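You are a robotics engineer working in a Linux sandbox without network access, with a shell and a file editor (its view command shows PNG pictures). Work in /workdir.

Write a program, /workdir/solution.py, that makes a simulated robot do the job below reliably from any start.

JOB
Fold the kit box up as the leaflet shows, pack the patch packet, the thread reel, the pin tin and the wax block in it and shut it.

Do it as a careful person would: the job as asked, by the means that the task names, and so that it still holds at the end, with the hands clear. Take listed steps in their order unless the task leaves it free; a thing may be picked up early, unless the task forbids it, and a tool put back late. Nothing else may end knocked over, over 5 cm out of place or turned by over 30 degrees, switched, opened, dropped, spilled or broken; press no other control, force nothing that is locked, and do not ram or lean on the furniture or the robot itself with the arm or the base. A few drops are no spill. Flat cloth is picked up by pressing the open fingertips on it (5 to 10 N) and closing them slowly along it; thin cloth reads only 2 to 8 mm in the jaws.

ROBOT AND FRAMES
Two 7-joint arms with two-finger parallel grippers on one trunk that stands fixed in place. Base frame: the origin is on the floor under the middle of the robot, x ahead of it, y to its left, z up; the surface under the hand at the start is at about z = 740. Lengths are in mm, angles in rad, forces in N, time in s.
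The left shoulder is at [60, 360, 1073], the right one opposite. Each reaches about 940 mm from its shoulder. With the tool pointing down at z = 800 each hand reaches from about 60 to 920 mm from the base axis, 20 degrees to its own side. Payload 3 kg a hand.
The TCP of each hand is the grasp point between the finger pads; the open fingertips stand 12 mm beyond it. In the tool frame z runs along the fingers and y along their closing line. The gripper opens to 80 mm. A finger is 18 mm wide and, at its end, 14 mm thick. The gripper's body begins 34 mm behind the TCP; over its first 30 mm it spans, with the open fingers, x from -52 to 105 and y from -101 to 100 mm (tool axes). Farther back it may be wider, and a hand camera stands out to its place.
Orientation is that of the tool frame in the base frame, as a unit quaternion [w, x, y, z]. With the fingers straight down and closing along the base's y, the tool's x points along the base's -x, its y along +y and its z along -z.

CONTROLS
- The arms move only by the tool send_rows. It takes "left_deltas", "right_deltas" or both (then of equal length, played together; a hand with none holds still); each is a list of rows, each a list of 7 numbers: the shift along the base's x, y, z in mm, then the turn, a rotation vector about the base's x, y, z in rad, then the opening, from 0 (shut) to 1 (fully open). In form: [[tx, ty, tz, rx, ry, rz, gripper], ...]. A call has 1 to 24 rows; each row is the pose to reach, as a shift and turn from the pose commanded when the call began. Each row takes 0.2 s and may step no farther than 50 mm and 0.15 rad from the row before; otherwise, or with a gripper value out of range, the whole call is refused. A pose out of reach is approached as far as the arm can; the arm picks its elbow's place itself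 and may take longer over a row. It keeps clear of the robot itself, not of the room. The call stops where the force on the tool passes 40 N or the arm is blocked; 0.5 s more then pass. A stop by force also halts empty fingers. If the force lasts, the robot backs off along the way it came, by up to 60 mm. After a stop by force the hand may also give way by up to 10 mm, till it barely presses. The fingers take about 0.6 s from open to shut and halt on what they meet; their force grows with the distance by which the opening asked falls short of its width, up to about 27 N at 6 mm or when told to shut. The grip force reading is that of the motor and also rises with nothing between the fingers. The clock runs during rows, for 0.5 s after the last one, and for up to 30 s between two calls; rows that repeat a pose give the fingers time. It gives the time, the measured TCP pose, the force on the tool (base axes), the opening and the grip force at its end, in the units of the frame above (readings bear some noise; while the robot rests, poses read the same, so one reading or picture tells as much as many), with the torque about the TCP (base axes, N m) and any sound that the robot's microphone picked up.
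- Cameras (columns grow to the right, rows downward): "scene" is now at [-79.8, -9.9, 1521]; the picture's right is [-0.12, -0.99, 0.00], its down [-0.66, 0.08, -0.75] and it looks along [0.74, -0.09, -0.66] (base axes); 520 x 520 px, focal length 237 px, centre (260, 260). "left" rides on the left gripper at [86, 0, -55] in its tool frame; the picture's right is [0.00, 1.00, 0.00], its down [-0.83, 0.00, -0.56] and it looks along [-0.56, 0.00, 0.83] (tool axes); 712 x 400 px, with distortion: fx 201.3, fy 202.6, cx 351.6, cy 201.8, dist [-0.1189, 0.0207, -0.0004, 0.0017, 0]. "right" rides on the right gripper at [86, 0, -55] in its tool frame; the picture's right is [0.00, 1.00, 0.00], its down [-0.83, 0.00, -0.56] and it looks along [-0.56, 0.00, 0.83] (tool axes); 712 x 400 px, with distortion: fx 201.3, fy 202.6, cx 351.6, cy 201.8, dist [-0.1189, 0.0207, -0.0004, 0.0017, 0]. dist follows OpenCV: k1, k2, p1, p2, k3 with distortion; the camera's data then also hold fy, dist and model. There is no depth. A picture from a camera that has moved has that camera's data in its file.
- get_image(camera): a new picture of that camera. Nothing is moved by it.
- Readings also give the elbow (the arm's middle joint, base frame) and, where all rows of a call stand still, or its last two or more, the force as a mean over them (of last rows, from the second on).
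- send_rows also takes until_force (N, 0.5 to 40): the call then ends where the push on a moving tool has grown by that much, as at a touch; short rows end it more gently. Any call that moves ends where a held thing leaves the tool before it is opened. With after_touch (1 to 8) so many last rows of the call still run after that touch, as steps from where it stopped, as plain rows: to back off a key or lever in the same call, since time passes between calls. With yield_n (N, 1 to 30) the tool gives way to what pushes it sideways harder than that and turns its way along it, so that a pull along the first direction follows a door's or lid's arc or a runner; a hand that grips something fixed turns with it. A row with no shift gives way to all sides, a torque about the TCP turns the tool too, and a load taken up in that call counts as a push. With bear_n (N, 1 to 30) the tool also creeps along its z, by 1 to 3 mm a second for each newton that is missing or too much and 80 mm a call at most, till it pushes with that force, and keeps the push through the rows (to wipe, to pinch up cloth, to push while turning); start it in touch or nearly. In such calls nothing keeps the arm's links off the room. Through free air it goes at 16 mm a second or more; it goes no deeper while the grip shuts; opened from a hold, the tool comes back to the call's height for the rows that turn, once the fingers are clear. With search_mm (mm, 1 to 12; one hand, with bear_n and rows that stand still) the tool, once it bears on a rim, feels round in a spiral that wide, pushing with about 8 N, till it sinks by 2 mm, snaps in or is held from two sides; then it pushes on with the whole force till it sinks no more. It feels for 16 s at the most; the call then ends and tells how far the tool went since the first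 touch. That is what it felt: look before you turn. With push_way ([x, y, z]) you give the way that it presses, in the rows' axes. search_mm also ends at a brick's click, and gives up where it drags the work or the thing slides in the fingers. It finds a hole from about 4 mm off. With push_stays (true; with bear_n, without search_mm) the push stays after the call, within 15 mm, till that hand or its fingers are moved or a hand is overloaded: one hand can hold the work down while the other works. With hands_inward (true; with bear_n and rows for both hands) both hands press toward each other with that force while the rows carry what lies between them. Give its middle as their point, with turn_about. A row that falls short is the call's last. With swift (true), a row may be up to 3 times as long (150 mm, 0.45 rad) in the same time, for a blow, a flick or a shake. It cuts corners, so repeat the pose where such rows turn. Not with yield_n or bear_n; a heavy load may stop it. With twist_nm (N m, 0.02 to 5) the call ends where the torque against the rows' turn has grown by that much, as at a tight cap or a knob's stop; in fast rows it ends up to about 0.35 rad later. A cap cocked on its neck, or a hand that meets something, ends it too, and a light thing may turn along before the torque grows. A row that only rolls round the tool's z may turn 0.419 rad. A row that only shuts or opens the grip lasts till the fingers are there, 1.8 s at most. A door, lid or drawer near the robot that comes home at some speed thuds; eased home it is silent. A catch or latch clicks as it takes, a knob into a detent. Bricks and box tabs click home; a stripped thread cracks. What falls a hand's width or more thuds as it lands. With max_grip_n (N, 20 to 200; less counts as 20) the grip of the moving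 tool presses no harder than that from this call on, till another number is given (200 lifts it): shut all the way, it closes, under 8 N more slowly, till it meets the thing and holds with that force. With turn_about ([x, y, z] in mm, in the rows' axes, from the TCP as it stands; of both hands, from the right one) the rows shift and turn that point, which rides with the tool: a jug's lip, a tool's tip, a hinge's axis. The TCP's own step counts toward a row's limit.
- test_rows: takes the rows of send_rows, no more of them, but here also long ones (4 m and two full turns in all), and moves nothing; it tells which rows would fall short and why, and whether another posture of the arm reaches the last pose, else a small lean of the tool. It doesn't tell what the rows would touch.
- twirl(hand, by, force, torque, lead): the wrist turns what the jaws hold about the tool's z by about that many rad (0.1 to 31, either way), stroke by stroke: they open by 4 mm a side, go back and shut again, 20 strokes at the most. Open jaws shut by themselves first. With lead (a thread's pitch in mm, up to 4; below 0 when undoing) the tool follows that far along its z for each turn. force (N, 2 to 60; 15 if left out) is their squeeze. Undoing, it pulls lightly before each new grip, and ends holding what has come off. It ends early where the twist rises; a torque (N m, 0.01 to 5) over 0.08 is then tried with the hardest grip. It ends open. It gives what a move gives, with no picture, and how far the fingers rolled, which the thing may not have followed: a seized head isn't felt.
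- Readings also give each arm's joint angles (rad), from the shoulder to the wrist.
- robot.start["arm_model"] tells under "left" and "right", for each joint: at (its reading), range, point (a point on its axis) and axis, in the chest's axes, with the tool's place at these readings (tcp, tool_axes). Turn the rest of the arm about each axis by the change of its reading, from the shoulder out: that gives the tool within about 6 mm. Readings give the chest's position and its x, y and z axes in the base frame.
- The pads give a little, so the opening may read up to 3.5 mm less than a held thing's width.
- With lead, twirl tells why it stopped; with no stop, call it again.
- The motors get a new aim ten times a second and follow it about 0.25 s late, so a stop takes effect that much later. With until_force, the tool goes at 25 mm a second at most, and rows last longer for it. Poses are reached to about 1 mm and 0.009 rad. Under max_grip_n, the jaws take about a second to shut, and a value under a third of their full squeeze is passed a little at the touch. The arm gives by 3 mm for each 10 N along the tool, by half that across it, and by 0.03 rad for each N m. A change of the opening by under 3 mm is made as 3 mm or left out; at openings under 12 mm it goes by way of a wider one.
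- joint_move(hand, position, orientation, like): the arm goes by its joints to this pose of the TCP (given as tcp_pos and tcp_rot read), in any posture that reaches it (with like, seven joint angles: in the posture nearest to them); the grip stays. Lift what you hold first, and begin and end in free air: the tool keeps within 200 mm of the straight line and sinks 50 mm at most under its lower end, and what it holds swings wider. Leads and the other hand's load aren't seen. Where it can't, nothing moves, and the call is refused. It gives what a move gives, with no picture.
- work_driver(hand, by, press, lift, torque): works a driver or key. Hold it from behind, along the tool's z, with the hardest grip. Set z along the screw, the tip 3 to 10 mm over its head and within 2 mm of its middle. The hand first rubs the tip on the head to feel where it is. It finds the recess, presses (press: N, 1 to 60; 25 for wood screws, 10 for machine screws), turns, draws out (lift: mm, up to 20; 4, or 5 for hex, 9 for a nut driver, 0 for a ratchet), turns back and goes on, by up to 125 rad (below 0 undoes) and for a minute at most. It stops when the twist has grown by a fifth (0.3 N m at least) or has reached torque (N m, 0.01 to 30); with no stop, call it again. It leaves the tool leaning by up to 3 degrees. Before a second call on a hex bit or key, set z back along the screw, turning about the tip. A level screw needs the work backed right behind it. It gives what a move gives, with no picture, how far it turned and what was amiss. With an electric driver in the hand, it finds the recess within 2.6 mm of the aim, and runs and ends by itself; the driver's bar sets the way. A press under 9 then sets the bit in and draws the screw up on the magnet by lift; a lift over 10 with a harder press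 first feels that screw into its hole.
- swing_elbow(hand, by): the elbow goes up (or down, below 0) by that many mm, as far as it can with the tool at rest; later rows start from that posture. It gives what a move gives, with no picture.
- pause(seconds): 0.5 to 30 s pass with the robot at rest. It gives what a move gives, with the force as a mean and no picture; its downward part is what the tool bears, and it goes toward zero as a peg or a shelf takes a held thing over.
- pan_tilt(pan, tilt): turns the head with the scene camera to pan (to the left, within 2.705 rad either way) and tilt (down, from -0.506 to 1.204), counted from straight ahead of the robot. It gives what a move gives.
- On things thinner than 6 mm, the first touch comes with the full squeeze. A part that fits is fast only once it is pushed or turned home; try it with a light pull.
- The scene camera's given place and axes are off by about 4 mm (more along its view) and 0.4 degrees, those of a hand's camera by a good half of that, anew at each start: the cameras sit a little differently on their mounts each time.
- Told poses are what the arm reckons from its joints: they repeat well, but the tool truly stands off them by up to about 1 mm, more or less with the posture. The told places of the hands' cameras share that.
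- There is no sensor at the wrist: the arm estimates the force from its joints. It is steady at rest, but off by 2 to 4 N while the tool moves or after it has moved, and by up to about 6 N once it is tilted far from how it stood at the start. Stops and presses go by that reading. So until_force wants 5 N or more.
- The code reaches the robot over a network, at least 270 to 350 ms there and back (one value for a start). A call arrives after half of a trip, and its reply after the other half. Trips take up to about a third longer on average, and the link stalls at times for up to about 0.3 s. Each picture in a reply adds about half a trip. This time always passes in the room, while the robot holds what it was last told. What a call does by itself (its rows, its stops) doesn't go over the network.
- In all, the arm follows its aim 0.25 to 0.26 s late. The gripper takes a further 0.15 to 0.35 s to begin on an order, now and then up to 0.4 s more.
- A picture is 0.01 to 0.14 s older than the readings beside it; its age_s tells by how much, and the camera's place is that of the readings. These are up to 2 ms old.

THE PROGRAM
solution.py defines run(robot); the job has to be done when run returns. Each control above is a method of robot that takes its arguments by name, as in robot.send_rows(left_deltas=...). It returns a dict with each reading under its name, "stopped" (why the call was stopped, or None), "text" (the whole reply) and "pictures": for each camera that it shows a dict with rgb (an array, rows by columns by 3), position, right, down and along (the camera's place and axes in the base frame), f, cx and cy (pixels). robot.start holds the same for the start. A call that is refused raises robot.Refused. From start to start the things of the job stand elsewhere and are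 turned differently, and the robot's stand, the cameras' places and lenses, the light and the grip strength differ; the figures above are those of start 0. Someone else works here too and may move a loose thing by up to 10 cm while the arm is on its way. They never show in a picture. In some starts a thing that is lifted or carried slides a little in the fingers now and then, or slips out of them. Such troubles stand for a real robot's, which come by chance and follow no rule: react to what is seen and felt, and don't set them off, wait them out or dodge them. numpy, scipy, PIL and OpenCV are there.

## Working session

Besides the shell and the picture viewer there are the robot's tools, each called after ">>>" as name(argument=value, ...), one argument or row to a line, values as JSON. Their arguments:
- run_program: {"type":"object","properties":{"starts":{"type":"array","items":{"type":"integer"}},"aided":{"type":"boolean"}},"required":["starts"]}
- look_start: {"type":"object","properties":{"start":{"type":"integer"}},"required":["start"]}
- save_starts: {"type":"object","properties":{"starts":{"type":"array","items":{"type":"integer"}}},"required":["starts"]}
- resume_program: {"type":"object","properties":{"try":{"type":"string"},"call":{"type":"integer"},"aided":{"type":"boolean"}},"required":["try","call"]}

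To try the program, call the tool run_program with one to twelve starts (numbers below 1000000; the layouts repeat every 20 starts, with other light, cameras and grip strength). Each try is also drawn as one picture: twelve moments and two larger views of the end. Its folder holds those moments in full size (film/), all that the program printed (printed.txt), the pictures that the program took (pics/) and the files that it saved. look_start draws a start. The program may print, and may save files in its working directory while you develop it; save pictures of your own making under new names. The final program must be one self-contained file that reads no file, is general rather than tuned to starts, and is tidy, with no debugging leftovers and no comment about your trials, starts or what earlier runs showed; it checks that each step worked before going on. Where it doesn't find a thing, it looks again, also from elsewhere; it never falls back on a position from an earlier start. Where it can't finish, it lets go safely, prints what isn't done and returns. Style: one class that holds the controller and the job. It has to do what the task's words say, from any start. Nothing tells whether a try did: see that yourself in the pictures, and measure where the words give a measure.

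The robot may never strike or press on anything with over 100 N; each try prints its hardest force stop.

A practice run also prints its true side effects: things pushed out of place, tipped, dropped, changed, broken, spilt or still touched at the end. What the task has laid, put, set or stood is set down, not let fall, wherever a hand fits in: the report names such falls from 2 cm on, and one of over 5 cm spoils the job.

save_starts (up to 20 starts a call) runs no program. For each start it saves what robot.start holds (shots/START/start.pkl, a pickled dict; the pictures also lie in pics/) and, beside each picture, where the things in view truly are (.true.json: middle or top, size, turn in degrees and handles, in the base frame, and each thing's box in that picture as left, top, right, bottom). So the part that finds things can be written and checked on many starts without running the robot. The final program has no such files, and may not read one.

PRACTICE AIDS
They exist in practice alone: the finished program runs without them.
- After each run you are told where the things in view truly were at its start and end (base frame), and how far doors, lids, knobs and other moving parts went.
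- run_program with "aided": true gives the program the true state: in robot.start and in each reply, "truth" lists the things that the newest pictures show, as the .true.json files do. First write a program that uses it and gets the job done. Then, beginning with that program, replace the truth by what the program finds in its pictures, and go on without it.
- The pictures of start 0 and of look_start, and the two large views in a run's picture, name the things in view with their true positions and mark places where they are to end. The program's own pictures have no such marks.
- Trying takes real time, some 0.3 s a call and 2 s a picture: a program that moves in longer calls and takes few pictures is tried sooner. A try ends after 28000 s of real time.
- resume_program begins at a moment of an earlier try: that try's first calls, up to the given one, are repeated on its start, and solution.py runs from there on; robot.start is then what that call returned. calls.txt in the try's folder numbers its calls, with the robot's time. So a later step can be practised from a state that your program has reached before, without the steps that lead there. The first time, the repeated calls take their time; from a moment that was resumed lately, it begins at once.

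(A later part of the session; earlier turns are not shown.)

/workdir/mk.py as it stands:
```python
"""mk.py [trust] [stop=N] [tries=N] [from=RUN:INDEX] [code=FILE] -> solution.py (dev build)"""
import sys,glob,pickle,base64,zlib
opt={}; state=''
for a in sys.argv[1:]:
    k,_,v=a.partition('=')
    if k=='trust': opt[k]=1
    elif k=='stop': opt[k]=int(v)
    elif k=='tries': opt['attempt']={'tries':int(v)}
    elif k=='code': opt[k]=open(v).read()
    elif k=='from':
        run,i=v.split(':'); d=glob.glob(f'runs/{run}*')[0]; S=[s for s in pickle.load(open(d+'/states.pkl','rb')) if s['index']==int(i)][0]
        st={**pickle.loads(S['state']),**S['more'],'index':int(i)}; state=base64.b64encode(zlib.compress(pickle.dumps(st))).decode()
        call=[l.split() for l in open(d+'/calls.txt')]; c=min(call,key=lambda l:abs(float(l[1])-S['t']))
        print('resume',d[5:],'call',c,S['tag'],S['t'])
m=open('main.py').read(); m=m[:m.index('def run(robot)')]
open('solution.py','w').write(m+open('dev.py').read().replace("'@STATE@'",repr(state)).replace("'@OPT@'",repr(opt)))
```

View /workdir/v/a.png

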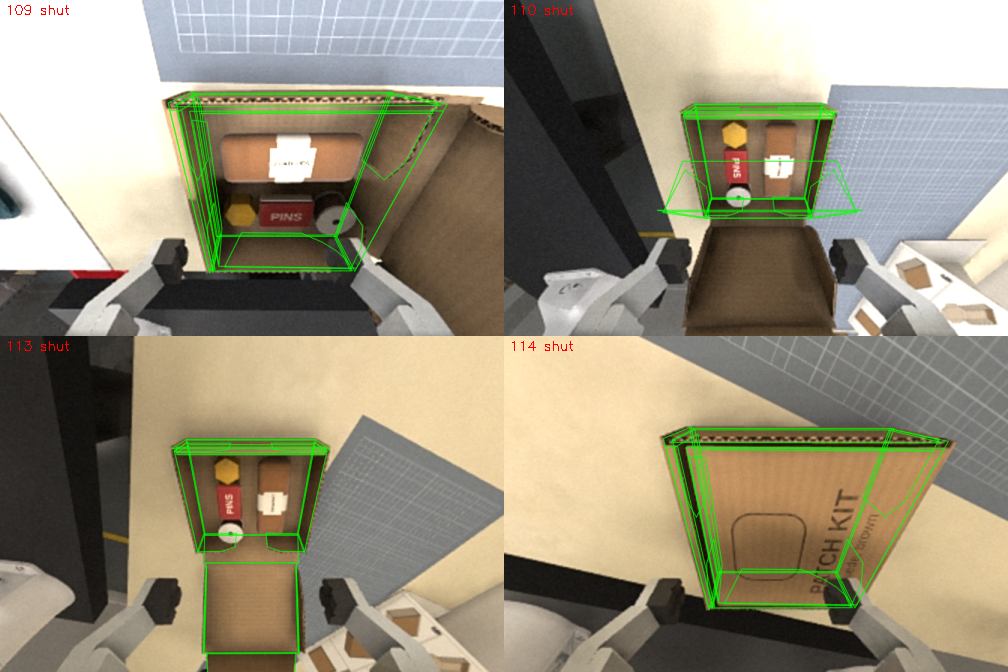

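```bash
cd /workdir && wc -l main.py dev.py mk.py && sed -n 1,420p main.py
```

```text
 1360 main.py
  174 dev.py
   16 mk.py
 1550 total
"""Fold the kit box, pack the four things in it and shut it.

Box frame: X to the box's right, Y towards its lid, Z up from the table; mm and degrees.
A place is (x, y, yaw) on the table. A hand pose is (x, y, z, azimuth of the hand's camera,
lean towards x, lean towards y, opening); with no lean the fingers point straight down.
"""
import itertools
import re

import cv2
import numpy as np
from scipy.spatial.transform import Rotation

L, R = 'left', 'right'
OTHER = {L: R, R: L}
SIGN = {L: -1, R: 1}                # side of the box
TABLE = 740.0
SHOULDER = {L: (60, 360, 1073), R: (60, -360, 1073)}
WRIST_MIDDLE = {L: -45, R: 45}      # camera azimuth at mid wrist travel, from the way to the shoulder
WRIST_BACK, WRIST_ASIDE = 207, 88   # the wrist's place from the TCP
WRIST_NEAR, WRIST_FAR, WRIST_FARTHEST, WRIST_TURN = 245, 692, 714, 150
ELBOW_OUT = (-1.45, 0.87, 1.45, 2.35, -1.08, 1.03)      # joint angles for a hand straight ahead of its shoulder
TIP, TIP_CORNER, PAD = (0, 0, 12), (-9, 0, 12), (0, 0, 6)
FINGER = 14                         # from the shut pads to a finger's back
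SKIM = 1                            # fingertip height that just clears the table
HOVER = 105                         # fingertip height that clears the walls
PAD_HEIGHT = 12.5                   # of the pads over a held thing's underside
CARRY, OVER_WALL = 34, 70           # heights of a held thing's underside
LIFTED = 17                         # a finger gets under a panel that stands at this angle

FRONT_STATION = (490, -135, 180)    # both arms reach the sides and the front wall here
BACK_STATION = (480, 45, 180)       # and the lid here
BENCH = (280, 1000, -480, 560)      # x and y range in which things are looked for

MID = 1.5                           # creases lie in the middle of the card
WALL, SIDE_X, EAR_Y, FLOOR_Y, LID_X, LID_Y, FLAP_Y = 51, 86.5, 78.3, 81.6, 82, 132.6, 286


def cos(degrees):
    return np.cos(np.radians(degrees))


def sin(degrees):
    return np.sin(np.radians(degrees))


def wrap(degrees):
    return (degrees + 180) % 360 - 180


def way(degrees):
    return np.array([cos(degrees), sin(degrees)])


def turn(vector):
    """Rotation matrix of a rotation vector in degrees."""
    return cv2.Rodrigues(np.radians(np.array(vector, float)))[0]


def tool_axes(pose):
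    return turn([-pose[5], pose[4], 0]) @ turn([0, 0, pose[3]]) @ np.diag([1.0, -1, -1])


def placed(points, place, height=0):
    """Points of a thing's own frame, in the base frame."""
    return np.asarray(points, float) @ turn([0, 0, place[2]]).T + (place[0], place[1], TABLE + height)


def local(points, place):
    """Points of the base frame, in a thing's own frame."""
    return (np.asarray(points, float) - (place[0], place[1], TABLE)) @ turn([0, 0, place[2]])


def between(a, b, share):
    """The place that lies so far along from place a to place b."""
    return np.array(a) + share * np.array([b[0] - a[0], b[1] - a[1], wrap(b[2] - a[2])])


def prism(outline, low, high):
    return np.array([(x, y, z) for z in (low, high) for x, y in outline], float)


def cuboid(x0, x1, y0, y1, z0, z1):
    return prism([(x0, y0), (x1, y0), (x1, y1), (x0, y1)], z0, z1)


def ring(radius, corners):
    return [radius * way(90 + 360 * k / corners) for k in range(corners)]


def edge_points(solid, spacing=5):
    """Points along the edges of a prism's two faces."""
    return np.vstack([np.linspace(a, b, int(np.linalg.norm(b - a) / spacing) + 2)
                      for face in np.split(solid, 2) for a, b in zip(face, np.roll(face, 1, axis=0))])


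def sample(image, pixels):
    return cv2.remap(image, pixels.astype(np.float32), None, cv2.INTER_LINEAR)


def hand_solids(opening):
    """The gripper as boxes in the tool frame: body, back block, camera, wrist and fingers."""
    solids = [cuboid(-32, 32, -100, 100, -125, -34), cuboid(-52, 0, -16, 16, -100, -45),
              cuboid(0, 105, -22, 22, -100, -49), cuboid(-60, 60, -70, 70, -300, -125)]
    for s in (1, -1):
        pad = opening / 2
        solids += [cuboid(-9, 9, s * pad, s * (pad + 14), -6, 12),
                   cuboid(-9, 9, s * (pad + 2), s * (pad + 20), -20, -6),
                   cuboid(-9, 9, s * (pad + 6), s * (pad + 26), -34, -20)]
    return solids


def box_panels():
    """Panel name: (parent, point on its crease, crease axis, outline as it lies flat)."""
    def rect(half, y0, y1):
        return [(-half, y0), (half, y0), (half, y1), (-half, y1)]

    panels = {
        'floor': (None, None, None, rect(SIDE_X, -FLOOR_Y, FLOOR_Y)),
        'front wall': ('floor', (0, -FLOOR_Y), (-1, 0), rect(87.5, -LID_Y - 1, -FLOOR_Y)),
        'wall top': ('front wall', (0, -LID_Y), (-1, 0), rect(83, -140.3, -LID_Y)),
        'inner wall': ('wall top', (0, -139.3), (-1, 0), rect(82.5, -188.5, -139.3)),
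        'back wall': ('floor', (0, FLOOR_Y), (1, 0), rect(86, FLOOR_Y, LID_Y)),
        'lid': ('back wall', (0, LID_Y), (1, 0), rect(LID_X, LID_Y, FLAP_Y)),
        'lid flap': ('lid', (0, FLAP_Y), (1, 0), [(-77, FLAP_Y), (77, FLAP_Y), (65, 328), (-65, 328)]),
    }
    side = np.array([(SIDE_X, -EAR_Y), (137.5, -EAR_Y), (137.5, EAR_Y), (SIDE_X, EAR_Y)])
    ear = np.array([(89.3, EAR_Y), (135.7, EAR_Y), (135.7, 118), (125.8, 138), (89.3, 138)])
    wing = np.array([(LID_X, 139), (93, 142), (103, 150), (113, 163), (125, 186), (125, 262.5), (LID_X, 279)])
    for name, s in SIGN.items():
        panels[name + ' side'] = ('floor', (s * SIDE_X, 0), (0, -s), side * (s, 1))
        panels[name + ' front ear'] = (name + ' side', (0, -EAR_Y), (-1, 0), ear * (s, -1))
        panels[name + ' back ear'] = (name + ' side', (0, EAR_Y), (1, 0), ear * (s, 1))
        panels[name + ' lid wing'] = ('lid', (s * LID_X, 0), (0, -s), wing * (s, 1))
    return panels


PANELS = box_panels()

# Panels that are raised by their cut edge: outward way, distance of the crease, length.
EDGES = {'right side': (way(0), SIDE_X, 51.3), 'left side': (way(180), SIDE_X, 51.3),
         'right lid wing': (way(0), LID_X, 43), 'left lid wing': (way(180), LID_X, 43),
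         'inner wall': (way(270), LID_Y, 54.9), 'lid flap': (way(90), FLAP_Y, 42)}

LABEL = [(-13.5, -22), (13.5, -22), (17.5, -12), (17.5, 12), (13.5, 22), (-13.5, 22), (-17.5, 12), (-17.5, -12)]

# looks: convex parts by colour; grips: hand azimuth in the thing's frame, width, and how far off centre it may be;
# slot: X and Y where it is lowered into the box, and the Y to which it is then slid.
THINGS = {
    'patch packet': dict(
        solid=cuboid(-62.5, 62.5, -23, 23, 0, 20), symmetry=180, slot=(-32, 2, 6),
        looks={'pale': [prism(LABEL, 4, 20)],
               'brown': [cuboid(-61, -16, -21, 21, 4, 17.5), cuboid(16, 61, -21, 21, 4, 17.5)]},
        grips=[(0, 46, 25), (180, 46, 25)]),
    'thread reel': dict(
        solid=prism(ring(20, 18), 0, 28), symmetry=20, slot=(33, 35, 56),
        looks={'pale': [prism(ring(20, 18), 26.5, 28)], 'dark': [prism(ring(2, 4), 27, 28)]},
        grips=[(a, 40, 0) for a in range(0, 360, 20)]),
    'pin tin': dict(
        solid=cuboid(-29, 29, -18, 18, 0, 19), symmetry=180, slot=(33, -18, 6),
        looks={'red': [cuboid(-29, 29, -18, 18, 14, 19)]},
        grips=[(0, 36, 17), (180, 36, 17), (90, 58, 0), (270, 58, 0)]),
    'wax block': dict(
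        solid=prism(ring(20.8, 6), 0, 18), symmetry=60, slot=(33, -47, -45),
        looks={'yellow': [prism(ring(19.5, 6), 1, 18)]},
        grips=[(a, 36, 0) for a in range(30, 360, 60)]),
}

# The leaflet leans on a stand; it is known by the three brown figures in its lowest row.
LEAFLET_STAND = np.array([(x, y, z) for y in (-212, 212) for x, z in ((0, 0), (193, 0), (135, 265), (125, 265))], float)
LEAFLET_FIGURES = [np.array([(up * sin(27), y, up * cos(27)) for y, up in figure]) for figure in (
    [(195, 60), (154, 87), (105, 66), (145, 38)],
    [(77, 58), (32, 91), (-28, 67), (-26, 50), (17, 16), (76, 42)],
    [(-93, 14), (-93, 83), (-157, 83), (-157, 14)])]


class KitBoxJob:
    """Drives both arms and does the job. A step that goes wrong raises RuntimeError."""

    def __init__(self, robot):
        self.robot = robot
        self.reply = robot.start
        self.aim = {}                               # commanded pose of each hand
        for hand in (L, R):
            self.aim[hand] = self.measured(hand)
        self.pins = {L: False, R: False}            # whether a hand pins the box
        self.gripped = {L: None, R: None}           # what a hand has in its jaws
        self.mount = {camera: np.zeros(6) for camera in (L, R, 'scene')}
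        self.card_colour = {}                       # the card's colour in each camera
        self.box = None                             # place of the box
        self.fold = dict.fromkeys(PANELS, 0.0)      # angle of each crease
        self.things = {}                            # place of each thing
        self.leaflet = None                         # place of the middle of its foot
        self.bare = None                            # map of the room on the table, in mm
        self.clutter = np.zeros((0, 3))             # points on other things

    # ---- Moving ----

    def wrist_middle(self, hand, position):
        """The azimuth at which the wrist is in the middle of its travel."""
        x, y = np.subtract(SHOULDER[hand][:2], position[:2])
        return np.degrees(np.arctan2(y, x)) % 360 + WRIST_MIDDLE[hand]

    def stretch(self, hand, pose):
        """The distance from shoulder to wrist."""
        x, y, z = (pose[:3] - SHOULDER[hand]) @ tool_axes(pose)
        return np.hypot(np.hypot(x, y) - WRIST_ASIDE, z - WRIST_BACK)

    def reaches(self, hand, pose, far=WRIST_FAR):
        return WRIST_NEAR < self.stretch(hand, pose) < far and abs(pose[3] - self.wrist_middle(hand, pose)) < WRIST_TURN

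    def measured(self, hand):
        w, x, y, z = self.reply[hand + '_tcp_rot']
        axes = Rotation.from_quat([x, y, z, w]).as_matrix()
        position = np.array(self.reply[hand + '_tcp_pos'], float)
        back = -axes[:, 2]
        lean = back[:2] / max(np.hypot(*back[:2]), 1e-9) * np.degrees(np.arccos(np.clip(back[2], -1, 1)))
        camera = turn([lean[1], -lean[0], 0]) @ axes[:, 0]
        near = self.aim[hand][3] if hand in self.aim else self.wrist_middle(hand, position)
        azimuth = near + wrap(np.degrees(np.arctan2(camera[1], camera[0])) - near)
        return np.array([*position, azimuth, *lean, self.reply[hand + '_width']])

    def force(self, hand):
        return np.array(self.reply[hand + '_contact_force'], float)

    def at(self, hand, x, y, z, azimuth, opening=0, lean=(0, 0), point=TIP, place=None):
        """The pose that puts a point of the tool at x, y, z of a place's frame (by default the box's)."""
        place = self.box if place is None else place
        position = placed((x, y, z), place)
        middle = self.wrist_middle(hand, position)
        pose = np.array([*position, middle + wrap(azimuth + place[2] - middle),
                         *(turn([0, 0, place[2]])[:2, :2] @ lean), opening])
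        pose[:3] -= tool_axes(pose) @ point
        return pose

    def changed(self, pose, height=None, rise=0, opening=None):
        pose = pose.copy()
        pose[2] = (pose[2] if height is None else TABLE + TIP[2] + height) + rise
        pose[6] = pose[6] if opening is None else opening
        return pose

    def move(self, ways, step=40, turn_step=7.4, **options):
        """Take the hands through their lists of poses together; returns what was heard on the way."""
        rows = {}
        for hand, poses in ways.items():
            rows[hand], a = [], self.aim[hand]
            for b in poses:
                d = b - a
                size = max(np.linalg.norm(d[:3]) / step, (abs(d[3]) + np.hypot(d[4], d[5])) / turn_step)
                rows[hand] += list(np.linspace(a, b, max(1, int(np.ceil(size - 1e-6))) + 1)[1:])
                a = b
        count, done, heard = max(map(len, rows.values())), 0, ''
        rows = {hand: (poses + [poses[-1]] * count)[:count] for hand, poses in rows.items()}
        while done < count:
            aims = dict(self.aim)
            self.send({hand: poses[done:done + 24] for hand, poses in rows.items()}, options)
            heard += self.reply.get('heard') or ''
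            stop = self.reply['stopped']
            if not stop:
                done += 24
                continue
            self.aim = {hand: np.array([*self.measured(hand)[:6], self.aim[hand][6]]) for hand in (L, R)}
            if 'held thing left' in stop and not any(self.gripped.values()):
                # Card that slides on between the fingers is no mishap.
                done += min(int(re.search(r'row (\d+)', stop)[1]), count - done - 1)
                rows = {hand: rows.get(hand, [aims[hand]] * count) for hand in (L, R)}
            elif 'until_force' in options and 'held thing left' not in stop:
                break
            else:
                raise RuntimeError(stop)
        return heard

    def send(self, rows, options):
        call = {}
        for hand, poses in rows.items():
            a = self.aim[hand]
            call[hand + '_deltas'] = [
                [*map(float, b[:3] - a[:3]),
                 *map(float, Rotation.from_matrix(tool_axes(b) @ tool_axes(a).T).as_rotvec()),
                 float(np.clip(b[6] / 80, 0, 1))] for b in poses]
        self.reply = self.robot.send_rows(**call, **options)
        self.aim.update({hand: poses[-1].copy() for hand, poses in rows.items()})

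    def fly(self, hand, poses, step=40):
        """Move through free air, and make up for it if the arm ends off its aim."""
        self.move({hand: poses}, step)
        for _ in range(2):
            now = self.measured(hand)
            if np.abs(now - poses[-1])[:6].max() < 1.6:
                return
            self.aim[hand][:6] = now[:6]
            self.move({hand: poses[-1:]}, 20)
        if np.abs(self.measured(hand) - poses[-1])[:6].max() > 6:
            self.aim[hand][:6] = self.measured(hand)[:6]
            raise RuntimeError(f'the {hand} hand falls short of its aim')

    def rise(self, hand, height=HOVER):
        if self.pins[hand]:
            self.pins[hand] = False
            self.move({hand: [self.changed(self.aim[hand], rise=14)]}, 4)
        if self.aim[hand][2] < TABLE + height:
            self.move({hand: [self.changed(self.aim[hand], height)]})

    def travel(self, hand, *poses):
        """Leave the work upwards and go through these poses."""
        self.rise(hand)
        self.fly(hand, list(poses))

    def aside(self, hand, pose):
        """The pose, shifted to the hand's own side."""
        pose = self.changed(pose, 150)
        pose[1] = np.clip(pose[1] + np.sign(SHOULDER[hand][1]) * 180, -470, 470)
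        pose[0] = np.clip(pose[0], 460, 520)
        return pose

    def elbow_out(self, hand):
        """How far the elbow is swung from the top to the arm's own side, in degrees."""
        x, y, _ = self.aim[hand][:3] - SHOULDER[hand]
        elbow = np.subtract(self.reply[hand + '_elbow'], SHOULDER[hand])
        out = np.sign(SHOULDER[hand][1]) * (x * elbow[1] - y * elbow[0]) / np.hypot(x, y)
        return np.degrees(np.arctan2(out, elbow[2]))

    def stand_by(self, hand, pose):
        """Wait beside a pose with the elbow out, which keeps the two wrists apart."""
        pose, side = self.aside(hand, pose), np.sign(SHOULDER[hand][1])
        self.travel(hand, pose)
        if self.elbow_out(hand) < 35:
            x, y, _ = pose[:3] - SHOULDER[hand]
            like = [*ELBOW_OUT, float(side * np.radians(pose[3] - self.wrist_middle(hand, pose)))]
            like[0] -= float(side * np.arctan2(y, x))
            orientation = np.roll(Rotation.from_matrix(tool_axes(pose)).as_quat(), 1)
            self.reply = self.robot.joint_move(hand=hand, position=pose[:3].tolist(),
                                               orientation=orientation.tolist(), like=like)

    def rest(self, hand):
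        """Put a hand at its own side, out of the other's way and the head camera's view."""
        pose = self.at(hand, 0, 0, 240, 0, 80, place=(450, np.sign(SHOULDER[hand][1]) * 430, 180))
        if np.abs(pose - self.aim[hand]).max() > 1:
            self.travel(hand, *([self.aside(hand, self.aim[hand])] if self.aim[hand][2] < pose[2] - 50 else []), pose)

    def set_jaws(self, hand, opening, **options):
        """Open or shut the jaws and wait till they stand still; returns their width."""
        width = np.inf
        for _ in range(4):
            self.move({hand: [self.changed(self.aim[hand], opening=opening)] * 2}, **options)
            before, width = width, self.reply[hand + '_width']
            if abs(width - opening) < 1.5 or abs(width - before) < 0.7:
                break
        return width

    def pin(self, hand, x, y, azimuth, opening=0, lean=(0, 0), z=3, force=23):
        """Pin the box to the table with the fingertips."""
        def over(height):
            return self.at(hand, x, y, z + height, azimuth, opening, lean)

        self.stand_by(hand, over(0))
        self.fly(hand, [over(max(55, HOVER - z))])
        self.move({hand: [over(9)]}, 25)
        idle = self.force(hand)[2]
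        self.pins[hand] = True
        trial = force / 4
        self.move({hand: [over(height) for height in (6, 4, 2.8, 2, 1.4, 0.8, 0.2, -0.4, -1)]
                   + [over(-trial * share) for share in (0.33, 0.5, 0.75, 1)]})
        depth = np.clip(trial * force / max(self.force(hand)[2] - idle, 1), 3, 12)
        self.move({hand: [over(-depth)]}, 2)
        if self.force(hand)[2] - idle < force / 3:
            raise RuntimeError(f'the {hand} hand does not bear on the box')

    def set_up(self, hand, spot, *pin):
        """Bring a hand over its spot (x, y, azimuth), pin the box with the other and look at it."""
        other = OTHER[hand]
        for _ in range(3):
            self.rise(hand)
            self.travel(other, self.aside(other, self.aim[other]))
            over = self.at(hand, *spot[:2], 130, spot[2])
            self.travel(hand, over)
            if self.elbow_out(hand) < 22:
                self.stand_by(hand, over)
                self.fly(hand, [over])
            before = self.box
            self.look(hand)
            if np.abs(self.box - before).max() < 15:
                before = self.box
                self.pin(other, *pin)
                view = self.look(hand)
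                if np.abs(self.box - before).max() < 8:
                    return view
        raise RuntimeError('the box does not lie still')

    # ---- Seeing ----

    def picture(self, camera):
        return self.robot.get_image(camera=camera)['pictures'][camera]

    def view(self, camera):
        """A new picture, undistorted, as maps of how well each pixel fits each colour (1 at best)."""
        picture = self.picture(camera)
        focal, size = (355, (780, 780)) if camera == 'scene' else (300, (1100, 620))
        given = np.array([[picture['f'], 0, picture['cx'] - 0.5],
                          [0, picture.get('fy', picture['f']), picture['cy'] - 0.5], [0, 0, 1]])
        lens = np.array([[focal, 0, size[0] / 2], [0, focal, size[1] / 2], [0, 0, 1]])
        maps = cv2.initUndistortRectifyMap(given, np.array(picture.get('dist', np.zeros(5)), float), None,
                                           lens, size, cv2.CV_32FC1)
        rgb = cv2.GaussianBlur(np.asarray(picture['rgb'], np.float32), (0, 0), 0.6)
        rgb = cv2.remap(rgb, *maps, cv2.INTER_LINEAR, borderValue=(-1e6,) * 3)
        view = self.mounted(dict(lens=lens, seen=(rgb[..., 0] >= 0).astype(np.uint8), told=(
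            np.array(picture['position']), np.array([picture['right'], picture['down'], picture['along']]))),
            self.mount[camera])
        view['seen'] &= 1 - self.outline(view, self.hands_in_view(camera), grow=4)
        r, g, b = np.log(np.maximum(rgb, 0) + 4).transpose(2, 0, 1)
        colour = np.dstack([r - g, g - b, g])
        if camera not in self.card_colour:
            self.card_colour[camera] = self.card_sample(view, colour)
        red, yellow, light = (colour - self.card_colour[camera].astype(np.float32)).transpose(2, 0, 1)
        table = np.minimum(1.7 - np.hypot(red + 0.12, yellow + 0.125) / 0.035, (light + 0.4) / 0.2)
        mat = np.minimum(1.7 - np.hypot(red + 0.235, yellow + 0.335) / 0.05, (0.2 - light) / 0.1)
        fits = {'card': (red + yellow + 0.12) / 0.1,
                'brown': np.minimum((red + 0.01) / 0.08, (0.25 - np.abs(yellow - red + 0.1)) / 0.08),
                'red': np.minimum((red - yellow - 0.35) / 0.25, (red - 0.1) / 0.1),
                'yellow': np.minimum((yellow - 0.27) / 0.2, (yellow - red - 0.15) / 0.15),
```

```bash
cd /workdir && sed -n 420,900p main.py
```

```text
                'yellow': np.minimum((yellow - 0.27) / 0.2, (yellow - red - 0.15) / 0.15),
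                'pale': np.minimum((-0.17 - yellow) / 0.05, (red + yellow + light / 4 + 0.43) / 0.1),
                'dark': (cv2.medianBlur(light, 5) + cv2.GaussianBlur(light, (0, 0), 6) - 2 * light - 0.3) / 0.3,
                'cloth': (-0.42 - red) / 0.1,
                'bare': np.maximum(table, mat)}
        view.update({name: np.clip(fit, -4, 1) * view['seen'] for name, fit in fits.items()}, light=light)
        return view

    def mounted(self, view, error):
        """The view from a camera that sits off its told place by this shift and turn."""
        position, axes = view['told']
        return {**view, 'position': position + error[:3] @ axes, 'matrix': view['lens'] @ turn(error[3:]) @ axes}

    def hands_in_view(self, camera):
        solids = []
        for hand in (L, R):
            pose = self.measured(hand)
            parts = hand_solids(pose[6])
            if hand == camera:
                parts = [cuboid(-22, 22, -98, 98, -60, -34)] + parts[4:]
            solids += [edge_points(part, 12) @ tool_axes(pose).T + pose[:3] for part in parts]
        return solids

    def card_sample(self, view, colour):
        """The card's colour: read off the box, or before that is found, judged from the table's."""
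        if self.box is None:
            table = self.outline(view, [placed(cuboid(350, 900, -400, 300, 0, 0), (0, 0, 0))])
            samples = colour[table & view['seen'] > 0]
            warmth = samples[:, 0] + samples[:, 1]
            low, high = np.percentile(warmth, (5, 95))
            return np.median(samples[np.abs(warmth - 0.58 * high - 0.42 * low) < 0.08], axis=0) + (0.12, 0.125, -0.22)
        card = self.outline(view, self.box_solids()) & view['seen'] > 0
        if card.sum() < 500:
            raise RuntimeError('the box is not in view')
        return np.median(colour[card], axis=0)

    def project(self, view, points):
        """Pixels of base frame points, and whether they lie in front of the camera."""
        points = (points - view['position']) @ view['matrix'].T
        return points[..., :2] / np.maximum(points[..., 2:], 8), points[..., 2] > 8

    def outline(self, view, solids, grow=0):
        """Mask of the pixels that these convex solids cover."""
        mask = np.zeros(view['seen'].shape, np.uint8)
        for solid in solids:
            pixels, ahead = self.project(view, solid)
            if ahead.sum() > 2:
                cv2.fillConvexPoly(mask, cv2.convexHull(np.round(16 * pixels[ahead]).astype(np.int32)), 1, shift=4)
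        return cv2.dilate(mask, np.ones((2 * grow + 1,) * 2, np.uint8)) if grow else mask

    def rim(self, view, solids, outer=True):
        """Points on the rims of convex solids, as blends of their corners, with normals in the picture."""
        corners = np.vstack(solids)
        pixels, ahead = self.project(view, corners)
        blends, normals, first = [np.zeros((0, len(corners)))], [np.zeros((0, 2))], 0
        for solid in solids:
            own = np.arange(first, first + len(solid))
            first += len(solid)
            if not ahead[own].all():
                continue
            hull = own[cv2.convexHull(pixels[own].astype(np.float32), returnPoints=False)[:, 0]]
            for a, b in zip(hull, np.roll(hull, -1)):
                count, (du, dv) = int(np.linalg.norm(corners[a] - corners[b]) / 3.4), pixels[b] - pixels[a]
                if count and np.hypot(du, dv) > 2:
                    blend = np.zeros((count, len(corners)))
                    blend[:, a] = (np.arange(count) + 0.5) / count
                    blend[:, b] = 1 - blend[:, a]
                    blends.append(blend)
                    normals.append(np.tile(np.array([dv, -du]) / np.hypot(du, dv), (count, 1)))
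        blends, normals = np.vstack(blends), np.vstack(normals)
        if not len(blends):
            return blends, normals
        across = self.project(view, blends @ corners)[0][:, None] + normals[:, None] * [[-5], [0], [2.5], [5]]
        keep = sample(view['seen'], across).min(axis=1) > 0
        if outer:
            keep &= sample(self.outline(view, solids), across[:, 2:]).max(axis=1) == 0
        return blends[keep], normals[keep]

    def edges(self, image, pixels, normals, reach):
        """For each pixel, how far along its normal the image drops most, and by how much."""
        offsets = np.arange(-reach - 2, reach + 2.1, 0.5)
        lines = pixels[:, None] + normals[:, None] * offsets[:, None]
        profile = sum(sample(image, lines + k * normals[:, None, ::-1] * (1, -1)) for k in (-1.5, 0, 1.5)) / 3
        drop, offsets = profile[:, :-6] - profile[:, 6:], offsets[3:-3]
        best = np.clip((np.minimum(drop, 2 + drop / 10) * (1 - 0.4 * (offsets / reach) ** 2)).argmax(axis=1),
                       1, len(offsets) - 2)
        a, b, c = (drop[np.arange(len(best)), best + k] for k in (-1, 0, 1))
        return offsets[best] + np.clip((a - c) / np.minimum(a - 2 * b + c, -1e-6), -2, 2) / 4, b

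    def fit(self, model, values, spread, reach=14):
        """Adjust values till the model's rims lie on edges. The model gives (view, colour, solids) triples.

        Returns the values and the share of the rims that has an edge under it.
        """
        first = np.array(values, float)
        values, share = first.copy(), 0.0
        for reach in np.geomspace(reach, 3, 7):
            rows, misses, hits = [np.diag(1 / np.array(spread, float))], [(first - values) / spread], []
            nudged = [model(values + step) for step in 0.05 * np.eye(len(values))]
            for k, (view, colour, solids) in enumerate(model(values)):
                blends, normals = self.rim(view, solids)
                if not len(blends):
                    continue
                points = blends @ np.vstack(solids)
                pixels = self.project(view, points)[0]
                zoom = np.maximum(1, 230 / np.linalg.norm(points - view['position'], axis=1, keepdims=True))
                offsets, drops = self.edges(view[colour], pixels, normals * zoom, reach)
                slopes = [((self.project(parts[k][0], blends @ np.vstack(parts[k][2]))[0] - pixels)
                           * normals / zoom).sum(1) for parts in nudged]
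                weights = 0.5 * np.clip(drops, 0, 1) / np.sqrt(1 + (3 * offsets / reach) ** 2)
                rows.append(np.array(slopes).T / 0.05 * weights[:, None])
                misses.append(offsets * weights)
                hits += list((np.abs(offsets) < 2) & (drops > 0.5))
            values += np.linalg.lstsq(np.vstack(rows), np.concatenate(misses), rcond=None)[0]
            share = np.sum(hits) / max(len(hits), 16)
        return values, share

    def best_cover(self, view, solids, place, span):
        """The place, within this span of the given one, where the solids cover most card."""
        card = np.maximum(view['card'], -1)

        def cover(place):
            mask = self.outline(view, [placed(solid, place) for solid in solids])
            return cv2.mean(card, mask)[0] * cv2.countNonZero(mask)

        for steps in ((30, 30, 10), (10, 10, 3)):
            x, y, yaw = (step * np.arange(-(half // step), half // step + 1) for half, step in zip(span, steps))
            place = max(place + np.array(np.meshgrid(x, y, yaw)).reshape(3, -1).T, key=cover)
            span = (20, 20, 6)
        return place

    def top_view(self, view, colour, area, height, cell):
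        """A colour's map over the area (x0, x1, y0, y1) at this height; rows go along y."""
        x, y = np.meshgrid(np.arange(*area[:2], cell), np.arange(*area[2:], cell))
        pixels, ahead = self.project(view, np.dstack([x, y, np.full(x.shape, TABLE + height)]))
        return np.maximum(sample(view[colour], pixels), -1) * ahead

    def search(self, view, looks, area, yaws, cell):
        """The place in the area where a thing's top matches best, and how well (1 at best)."""
        corners = np.vstack(sum(looks.values(), []))
        maps = {colour: self.top_view(view, colour, area, corners[:, 2].max(), cell) for colour in looks}
        rim = round(10 / cell)
        half = int(np.hypot(corners[:, 0], corners[:, 1]).max() / cell) + rim + 1
        best = (None, -9)
        for yaw in yaws:
            matches = []
            for colour, solids in looks.items():
                inner = np.zeros((2 * half + 1,) * 2, np.uint8)
                for solid in solids:
                    pixels = np.round(placed(solid, (0, 0, yaw))[:, :2] / cell + half).astype(np.int32)
                    cv2.fillConvexPoly(inner, cv2.convexHull(pixels), 1)
                outer = cv2.dilate(inner, np.ones((2 * rim + 1,) * 2, np.uint8)) - inner
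                matches.append(cv2.filter2D(maps[colour], -1, (inner / inner.sum() - outer / outer.sum()) / 2,
                                            borderType=cv2.BORDER_CONSTANT))
            match = (np.min(matches, axis=0) + np.mean(matches, axis=0)) / 2
            row, column = np.unravel_index(match.argmax(), match.shape)
            if match.max() > best[1]:
                best = (np.array([area[0] + column * cell, area[2] + row * cell, yaw], float), match.max())
        return best

    # ---- Seeing the box ----

    def panels(self, **angles):
        """The panels in the box frame, folded as far as is known."""
        fold = {**self.fold, **angles}
        frames, solids = {}, []
        for name, (parent, point, axis, outline) in PANELS.items():
            rotation, shift = frames.get(parent, (np.eye(3), np.array([0, 0, MID])))
            if parent:
                bend, point = turn(np.array([*axis, 0]) * fold[name]), np.array([*point, 0])
                rotation, shift = rotation @ bend, shift + rotation @ (point - bend @ point)
            frames[name] = rotation, shift
            solids.append(prism(outline, -1.2, 1.2) @ rotation.T + shift)
        return solids

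    def box_solids(self, place=None, **angles):
        return [placed(panel, self.box if place is None else place) for panel in self.panels(**angles)]

    def fit_box(self, view, place, reach=20):
        """Fit the box's place to the picture; tells whether it fits well."""
        panels = self.panels()
        place, share = self.fit(lambda place: [(view, 'card', [placed(panel, place) for panel in panels])],
                                place, (10, 10, 4), reach)
        if share > 0.55:
            self.box = place
        return share > 0.55

    def find_box_in(self, view):
        """Find the box anew; if it is not where it was, search round about."""
        if not self.fit_box(view, self.box):
            if not self.fit_box(view, self.best_cover(view, self.panels(), self.box, (120, 120, 30))):
                raise RuntimeError('the box is not seen clearly')
        return view

    def look(self, camera):
        return self.find_box_in(self.view(camera))

    def angle(self, view, panel, low, high):
        """The angle within these bounds at which the panel's edges show best."""
        still = self.box_solids(**{panel: low - 1})

        def showing(angle):
            total = 0.0
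            for solid, before in zip(self.box_solids(**{panel: angle}), still):
                blends, normals = self.rim(view, [solid], outer=False) if np.any(solid != before) else ([], [])
                if len(blends):
                    across = self.project(view, blends @ solid)[0][:, None] + normals[:, None] * [[-1.5], [1.5]]
                    card = np.clip(-np.diff(sample(view['card'], across))[:, 0], 0, 1)
                    light = np.clip(np.diff(sample(view['light'], across))[:, 0] / 0.2, -1, 1)
                    edge = np.unique(normals, axis=0, return_inverse=True)[1].ravel()
                    total += card.sum() + np.abs(np.bincount(edge, light)).sum()
            return total

        best = max(np.arange(low, high + 1, 2.0), key=showing)
        self.fold[panel] = max(best + np.arange(-1.5, 2, 0.5), key=showing)
        return self.fold[panel]

    def check(self, camera, panel, expected, scan, good):
        """Look whether a panel has come to stand at a good angle."""
        self.fold[panel] = expected
        view = self.view(camera)
        self.fit_box(view, self.box)
        angle = self.angle(view, panel, *scan)
        if not good[0] <= angle <= good[1]:
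            raise RuntimeError(f'the {panel} stands at {angle:.0f} degrees')

    def find_box(self):
        """Find the flat box with the head's camera."""
        for hand in (L, R):
            self.rest(hand)
        self.box = None
        self.card_colour.clear()
        view = self.view('scene')
        place, _ = self.search(view, {'card': self.panels()}, (200, 1000, -640, 400), range(0, 360, 4), 6)
        if not self.fit_box(view, place, 8):
            self.robot.pan_tilt(pan=float(np.arctan2(place[1], place[0])), tilt=0.9)
            raise RuntimeError('the box is not seen')

    def calibrate(self, hand):
        """Find how a hand's camera sits on its mount, from views of the box from three sides."""
        self.rest(OTHER[hand])
        shoulder = np.array(SHOULDER[hand][:2])
        reach = self.box[:2] - shoulder
        spot = shoulder + reach * min(1, 660 / np.linalg.norm(reach))
        views = []
        for azimuth in self.wrist_middle(hand, spot) + np.sign(WRIST_MIDDLE[hand]) * np.array([-90, 0, 90]):
            self.travel(hand, self.at(hand, 0, 0, 150, azimuth, place=(*spot, 0)))
            views.append(self.view(hand))
        panels = self.panels()

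        def model(values):
            solids = [placed(panel, values[6:]) for panel in panels]
            return [(self.mounted(view, values[:6]), 'card', solids) for view in views]

        values, share = self.fit(model, [*self.mount[hand], *self.box], (4, 4, 4, 0.4, 0.4, 0.4, 20, 20, 5), 24)
        if share < 0.68:
            self.find_box()
            raise RuntimeError('the views of the box do not agree')
        self.mount[hand], self.box = values[:6], values[6:]

    # ---- Seeing the things ----

    def without(self, view, solids, colours, value=-1):
        """The view with these solids painted over in the colours' maps."""
        hidden = self.outline(view, solids, grow=2) > 0
        return {**view, **{colour: np.where(hidden, np.float32(value), view[colour]) for colour in colours}}

    def leaflet_solids(self):
        return [] if self.leaflet is None else [placed(LEAFLET_STAND, self.leaflet)]

    def find_leaflet(self, views):
        views = [self.without(view, self.box_solids(), ['card'], 0) for view in views]
        place = self.best_cover(views[-1], LEAFLET_FIGURES, np.array([820, -200, 0]), (120, 270, 0))
        place, share = self.fit(lambda place: [(view, 'card', [placed(figure, place) for figure in LEAFLET_FIGURES])
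                                               for view in views], place, (10, 10, 2), 9)
        self.leaflet = place if share > 0.35 else None

    def fit_thing(self, view, name, place, height=0):
        looks = THINGS[name]['looks']
        return self.fit(lambda place: [(view, colour, [placed(solid, place, height) for solid in solids])
                                       for colour, solids in looks.items()], place, (8, 8, 15), 9)

    def seat(self, view, name, grip):
        """How far towards the camera a thing seems to sit in the upright left hand's jaws."""
        pose = self.measured(L)
        pad = pose[:3] + tool_axes(pose) @ PAD

        def model(values):
            place = (*(pad[:2] + values[0] * way(pose[3])), pose[3] - grip[0])
            return [(view, colour, [placed(solid, place, pad[2] - TABLE - PAD_HEIGHT + values[1]) for solid in solids])
                    for colour, solids in THINGS[name]['looks'].items()]

        return self.fit(model, (0, 0), (12, 5), 24)[0][0]

    def find_thing(self, views, name, area):
        """Look for a thing within the area; notes its place and tells whether it was seen."""
        thing = THINGS[name]
        others = [placed(THINGS[other]['solid'], place) for other, place in self.things.items()
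                  if other != name and THINGS[other]['looks'].keys() & thing['looks'].keys()]
        found = []
        for view in views:
            view = self.without(view, others + self.leaflet_solids(), thing['looks'])
            found.append((*self.search(view, thing['looks'], area, range(0, thing['symmetry'], 12), 3), view))
        place, match, view = max(found, key=lambda result: result[1])
        height = 2 * MID if self.in_box(place) else 0
        place, share = max((self.fit_thing(view, name, place + (0, 0, yaw), height) for yaw in (0, -20, 20)),
                           key=lambda result: result[1])
        seen = match > 0.36 and share > 0.4
        if seen:
            self.things[name] = place
        return seen

    def in_box(self, place):
        return bool(np.all(np.abs(local((*place[:2], 0), self.box)[:2]) < (73, 64)))

    def survey(self, names):
        """Find the leaflet, the room on the table and these things with the left hand's camera."""
        self.rest(R)
        views, missing = [], list(names)
        for name in names:
            self.things.pop(name, None)
        for place in ((470, 170, 180), (640, 170, 180), (560, -20, 160), (560, 330, 200), (560, 120, 90)):
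            self.rise(L, 160)
            self.fly(L, [self.at(L, 0, 0, 290, 0, place=place)])
            views.append(self.view(L) if views or not self.fold['back wall'] else self.look(L))
            if len(views) >= 2:
                if self.leaflet is None:
                    self.find_leaflet(views)
                self.map_table(views)
                missing = [name for name in missing if not self.find_thing(views, name, BENCH)]
                if not missing:
                    return
        raise RuntimeError(f'the {missing[0]} is not seen')

    def map_table(self, views):
        """Note where the table is bare and where cloth lies on it."""
        bare, cloth = (np.max([cv2.medianBlur(self.top_view(view, colour, BENCH, height, 5), 5) for view in views], 0)
                       for colour, height in (('bare', 0), ('cloth', 30)))
        bare = cv2.morphologyEx((bare > 0).astype(np.uint8), cv2.MORPH_CLOSE, np.ones((15, 15), np.uint8))
        self.bare = 5 * cv2.distanceTransform(np.pad(bare[1:-1, 1:-1], 1), cv2.DIST_L2, 3)
        rows, columns = np.nonzero(cv2.morphologyEx((cloth > 0).astype(np.uint8), cv2.MORPH_OPEN,
                                                    np.ones((8, 8), np.uint8))[::2, ::2])
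        self.clutter = np.array([(BENCH[0] + 10 * x, BENCH[2] + 10 * y, TABLE + z)
                                 for y, x in zip(rows, columns) for z in (20, 60)]).reshape(-1, 3)

    # ---- Handling the things ----

    def obstacles(self, name, things):
        """Points on all that the hand must keep off when it handles this thing."""
        solids = self.box_solids() + [placed(THINGS[other]['solid'], place)
                                      for other, place in things.items() if other != name]
        points = [edge_points(solid) for solid in solids] + [self.clutter]
        for wedge in self.leaflet_solids():
            points += [edge_points(wedge, 8), np.linspace(np.linspace(wedge[0], wedge[3], 25),
                                                          np.linspace(wedge[4], wedge[7], 25), 30).reshape(-1, 3)]
        points = np.vstack(points)
        return points[points[:, 2] > TABLE + 4.5]

    def clearance(self, pose, points):
        """How near the gripper at this pose comes to the points; 25 counts as far."""
        points = (points[np.linalg.norm(points[:, :2] - pose[:2], axis=1) < 260] - pose[:3]) @ tool_axes(pose)
        gaps = [np.linalg.norm(np.maximum(np.maximum(solid.min(0) - points, points - solid.max(0)), 0), axis=1)
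                for solid in hand_solids(pose[6])]
        return np.min(gaps, initial=25)

    def gripping(self, place, grip, height=0, opening=None):
        """The left hand's pose for a grip (azimuth, width, lean, play, shift) on a thing at this place."""
        azimuth, width, lean, play, shift = grip
        return self.at(L, *shift * way(azimuth), PAD_HEIGHT + height, azimuth,
                       width + 2 * play if opening is None else opening, lean * way(azimuth), PAD, place)

    def choose_grip(self, name, upright, things=None):
        """The best grip on a thing, or None. An upright one, across its narrow way, fits into the box."""
        things = things or self.things
        place, points, grips = things[name], self.obstacles(name, things), THINGS[name]['grips']
        best = (-np.inf, None)
        for (azimuth, width, off), lean, play, side in itertools.product(
                grips, (0,) if upright else (0, -15, 15, -28, 28, -38, -46), (9, 4), (0, 1)):
            grip = (azimuth, width, lean, play, side * off * int(np.sign(lean)))
            pose = self.gripping(place, grip)
            if ((side and not grip[4]) or (upright and width > grips[0][1])
                    or not self.reaches(L, pose, WRIST_FAR + 8 if upright else WRIST_FARTHEST)):
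                continue
            room = self.clearance(pose, points)
            merit = (room + play - abs(lean) / 4 - 3 * side - width / 10 - max(0, self.stretch(L, pose) - WRIST_FAR)
                     - abs(pose[3] - self.wrist_middle(L, pose)) / 40)
            if room > (4 if upright else 2) and merit > best[0]:
                best = (merit, grip)
        return best[1]

    def pick(self, name, upright):
        """Take a thing with the left hand and lift it a little; returns the grip and the seat in it."""
        for _ in range(4):
            before = self.things[name]
            grip = self.choose_grip(name, upright)
            if grip is None:
                raise RuntimeError(f'the hand finds no room at the {name}')
            self.rise(L, 130)
            over = self.gripping(before, grip, 85)
            self.fly(L, [self.changed(over, rise=max(0, self.aim[L][2] - over[2]) / 2), over])
            area = (before[0] - 190, before[0] + 190, before[1] - 190, before[1] + 190)
            if not self.find_thing([self.view(L)], name, area):
                self.survey([name])
            place = self.things[name]
            symmetry = THINGS[name]['symmetry']
            place[2] = before[2] + (place[2] - before[2] + symmetry / 2) % symmetry - symmetry / 2
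            if np.abs(place - before).max() > 12:
                continue
            self.fly(L, [self.gripping(place, grip, 40 if self.in_box(place) else 28)], 25)
            near, share = self.fit_thing(self.view(L), name, place)
            if share > 0.4 and np.abs(near - place)[:2].max() < 5:
                break
        else:
            raise RuntimeError(f'the {name} does not lie still')
        floor = 2 * MID if self.in_box(place) else 0
        self.move({L: [self.gripping(place, grip, floor)]}, 5, until_force=10)
        if self.reply['stopped']:
            raise RuntimeError(f'the fingers meet something at the {name}')
        self.gripped[L] = name
        self.set_jaws(L, 0, max_grip_n=20)
        self.check_grip(grip)
        seat = self.seat(self.view(L), name, grip) if upright else None
        self.move({L: [self.gripping(place, grip, OVER_WALL if floor else CARRY, 0)]}, 12)
        self.check_grip(grip)
        return grip, seat

    def check_grip(self, grip):
        if not -6 < self.reply['left_width'] - grip[1] < 4:
            raise RuntimeError(f'the {self.gripped[L]} is not in the fingers')

    def lower(self, place, grip, floor=0):
        """Lower the held thing till it stands; returns how far above the floor that is."""
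        self.check_grip(grip)
        self.move({L: [self.gripping(place, grip, floor + 1, 0)]}, 4, until_force=8)
        self.check_grip(grip)
        return self.aim[L][2] - self.gripping(place, grip, floor)[2]

    def release(self, place, grip):
        self.things[self.gripped[L]] = np.array(place, float)
        self.move({L: [self.changed(self.aim[L], rise=-1.5)]})
        self.set_jaws(L, grip[1] + 6)
        self.gripped[L] = None
        self.move({L: [self.changed(self.aim[L], rise=55)]}, 12)

    def carry(self, name, grip, place):
        """Carry the held thing to over a place; it stays low unless something tall is on the way."""
        points = self.obstacles(name, self.things)
        tall = points[points[:, 2] > TABLE + CARRY - 5, :2]
        path = np.linspace(self.things[name][:2], place[:2], 30)
        radius = max(np.hypot(*THINGS[name]['solid'][:, :2].T).max(), grip[1] / 2 + 26)
        free = np.linalg.norm(tall[:, None] - path, axis=2).min(initial=np.inf) > radius + 12
        self.move({L: [self.gripping(there, grip, CARRY if free else OVER_WALL, 0)
                       for there in (self.things[name], place)]}, 25, 5)
        self.check_grip(grip)

    def in_the_way(self, points, margin=14):
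        """Whether any of these points lies where the box or the fingers at work on it will go."""
        blank = (-138, 138, -191, 328)
        zones = [(between(self.box, FRONT_STATION, share), blank) for share in np.linspace(0, 1, 14)]
        zones += [(self.box, (0, 185, -65, 65)), (FRONT_STATION, (-195, 195, -150, 65)),
                  (FRONT_STATION, (-5, 40, -285, 0)), (BACK_STATION, (-130, 130, -130, 390))]
        for place, (x0, x1, y0, y1) in zones:
            x, y, _ = local(points, place).T
            if np.any((x > x0 - margin) & (x < x1 + margin) & (y > y0 - margin) & (y < y1 + margin)):
                return True
        return False

    def parking(self, name, grip):
        """A place near by for the thing, out of the way and easy to take it from."""
        start, points = self.things[name], self.obstacles(name, self.things)
        rim = edge_points(THINGS[name]['solid'], 15)
        spots = [(x, y) for x in range(380, 781, 20) for y in range(0, 481, 20)]
        spots.sort(key=lambda spot: np.hypot(*(spot - start[:2])))
        free = [other for other in self.unpacked() if other != name and self.choose_grip(other, False, self.but(name))]
        for room, others in ((30, free), (12, free), (12, [])):
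            for spot in spots:
                for yaw in start[2] + np.array([0, 30, -30, 60, -60, 90, -90]):
                    place = np.array([*spot, yaw])
                    outline = placed(rim, place)
                    cells = ((outline[:, :2] - BENCH[::2]) / 5).astype(int)
                    pose, things = self.gripping(place, grip), {**self.things, name: place}
```

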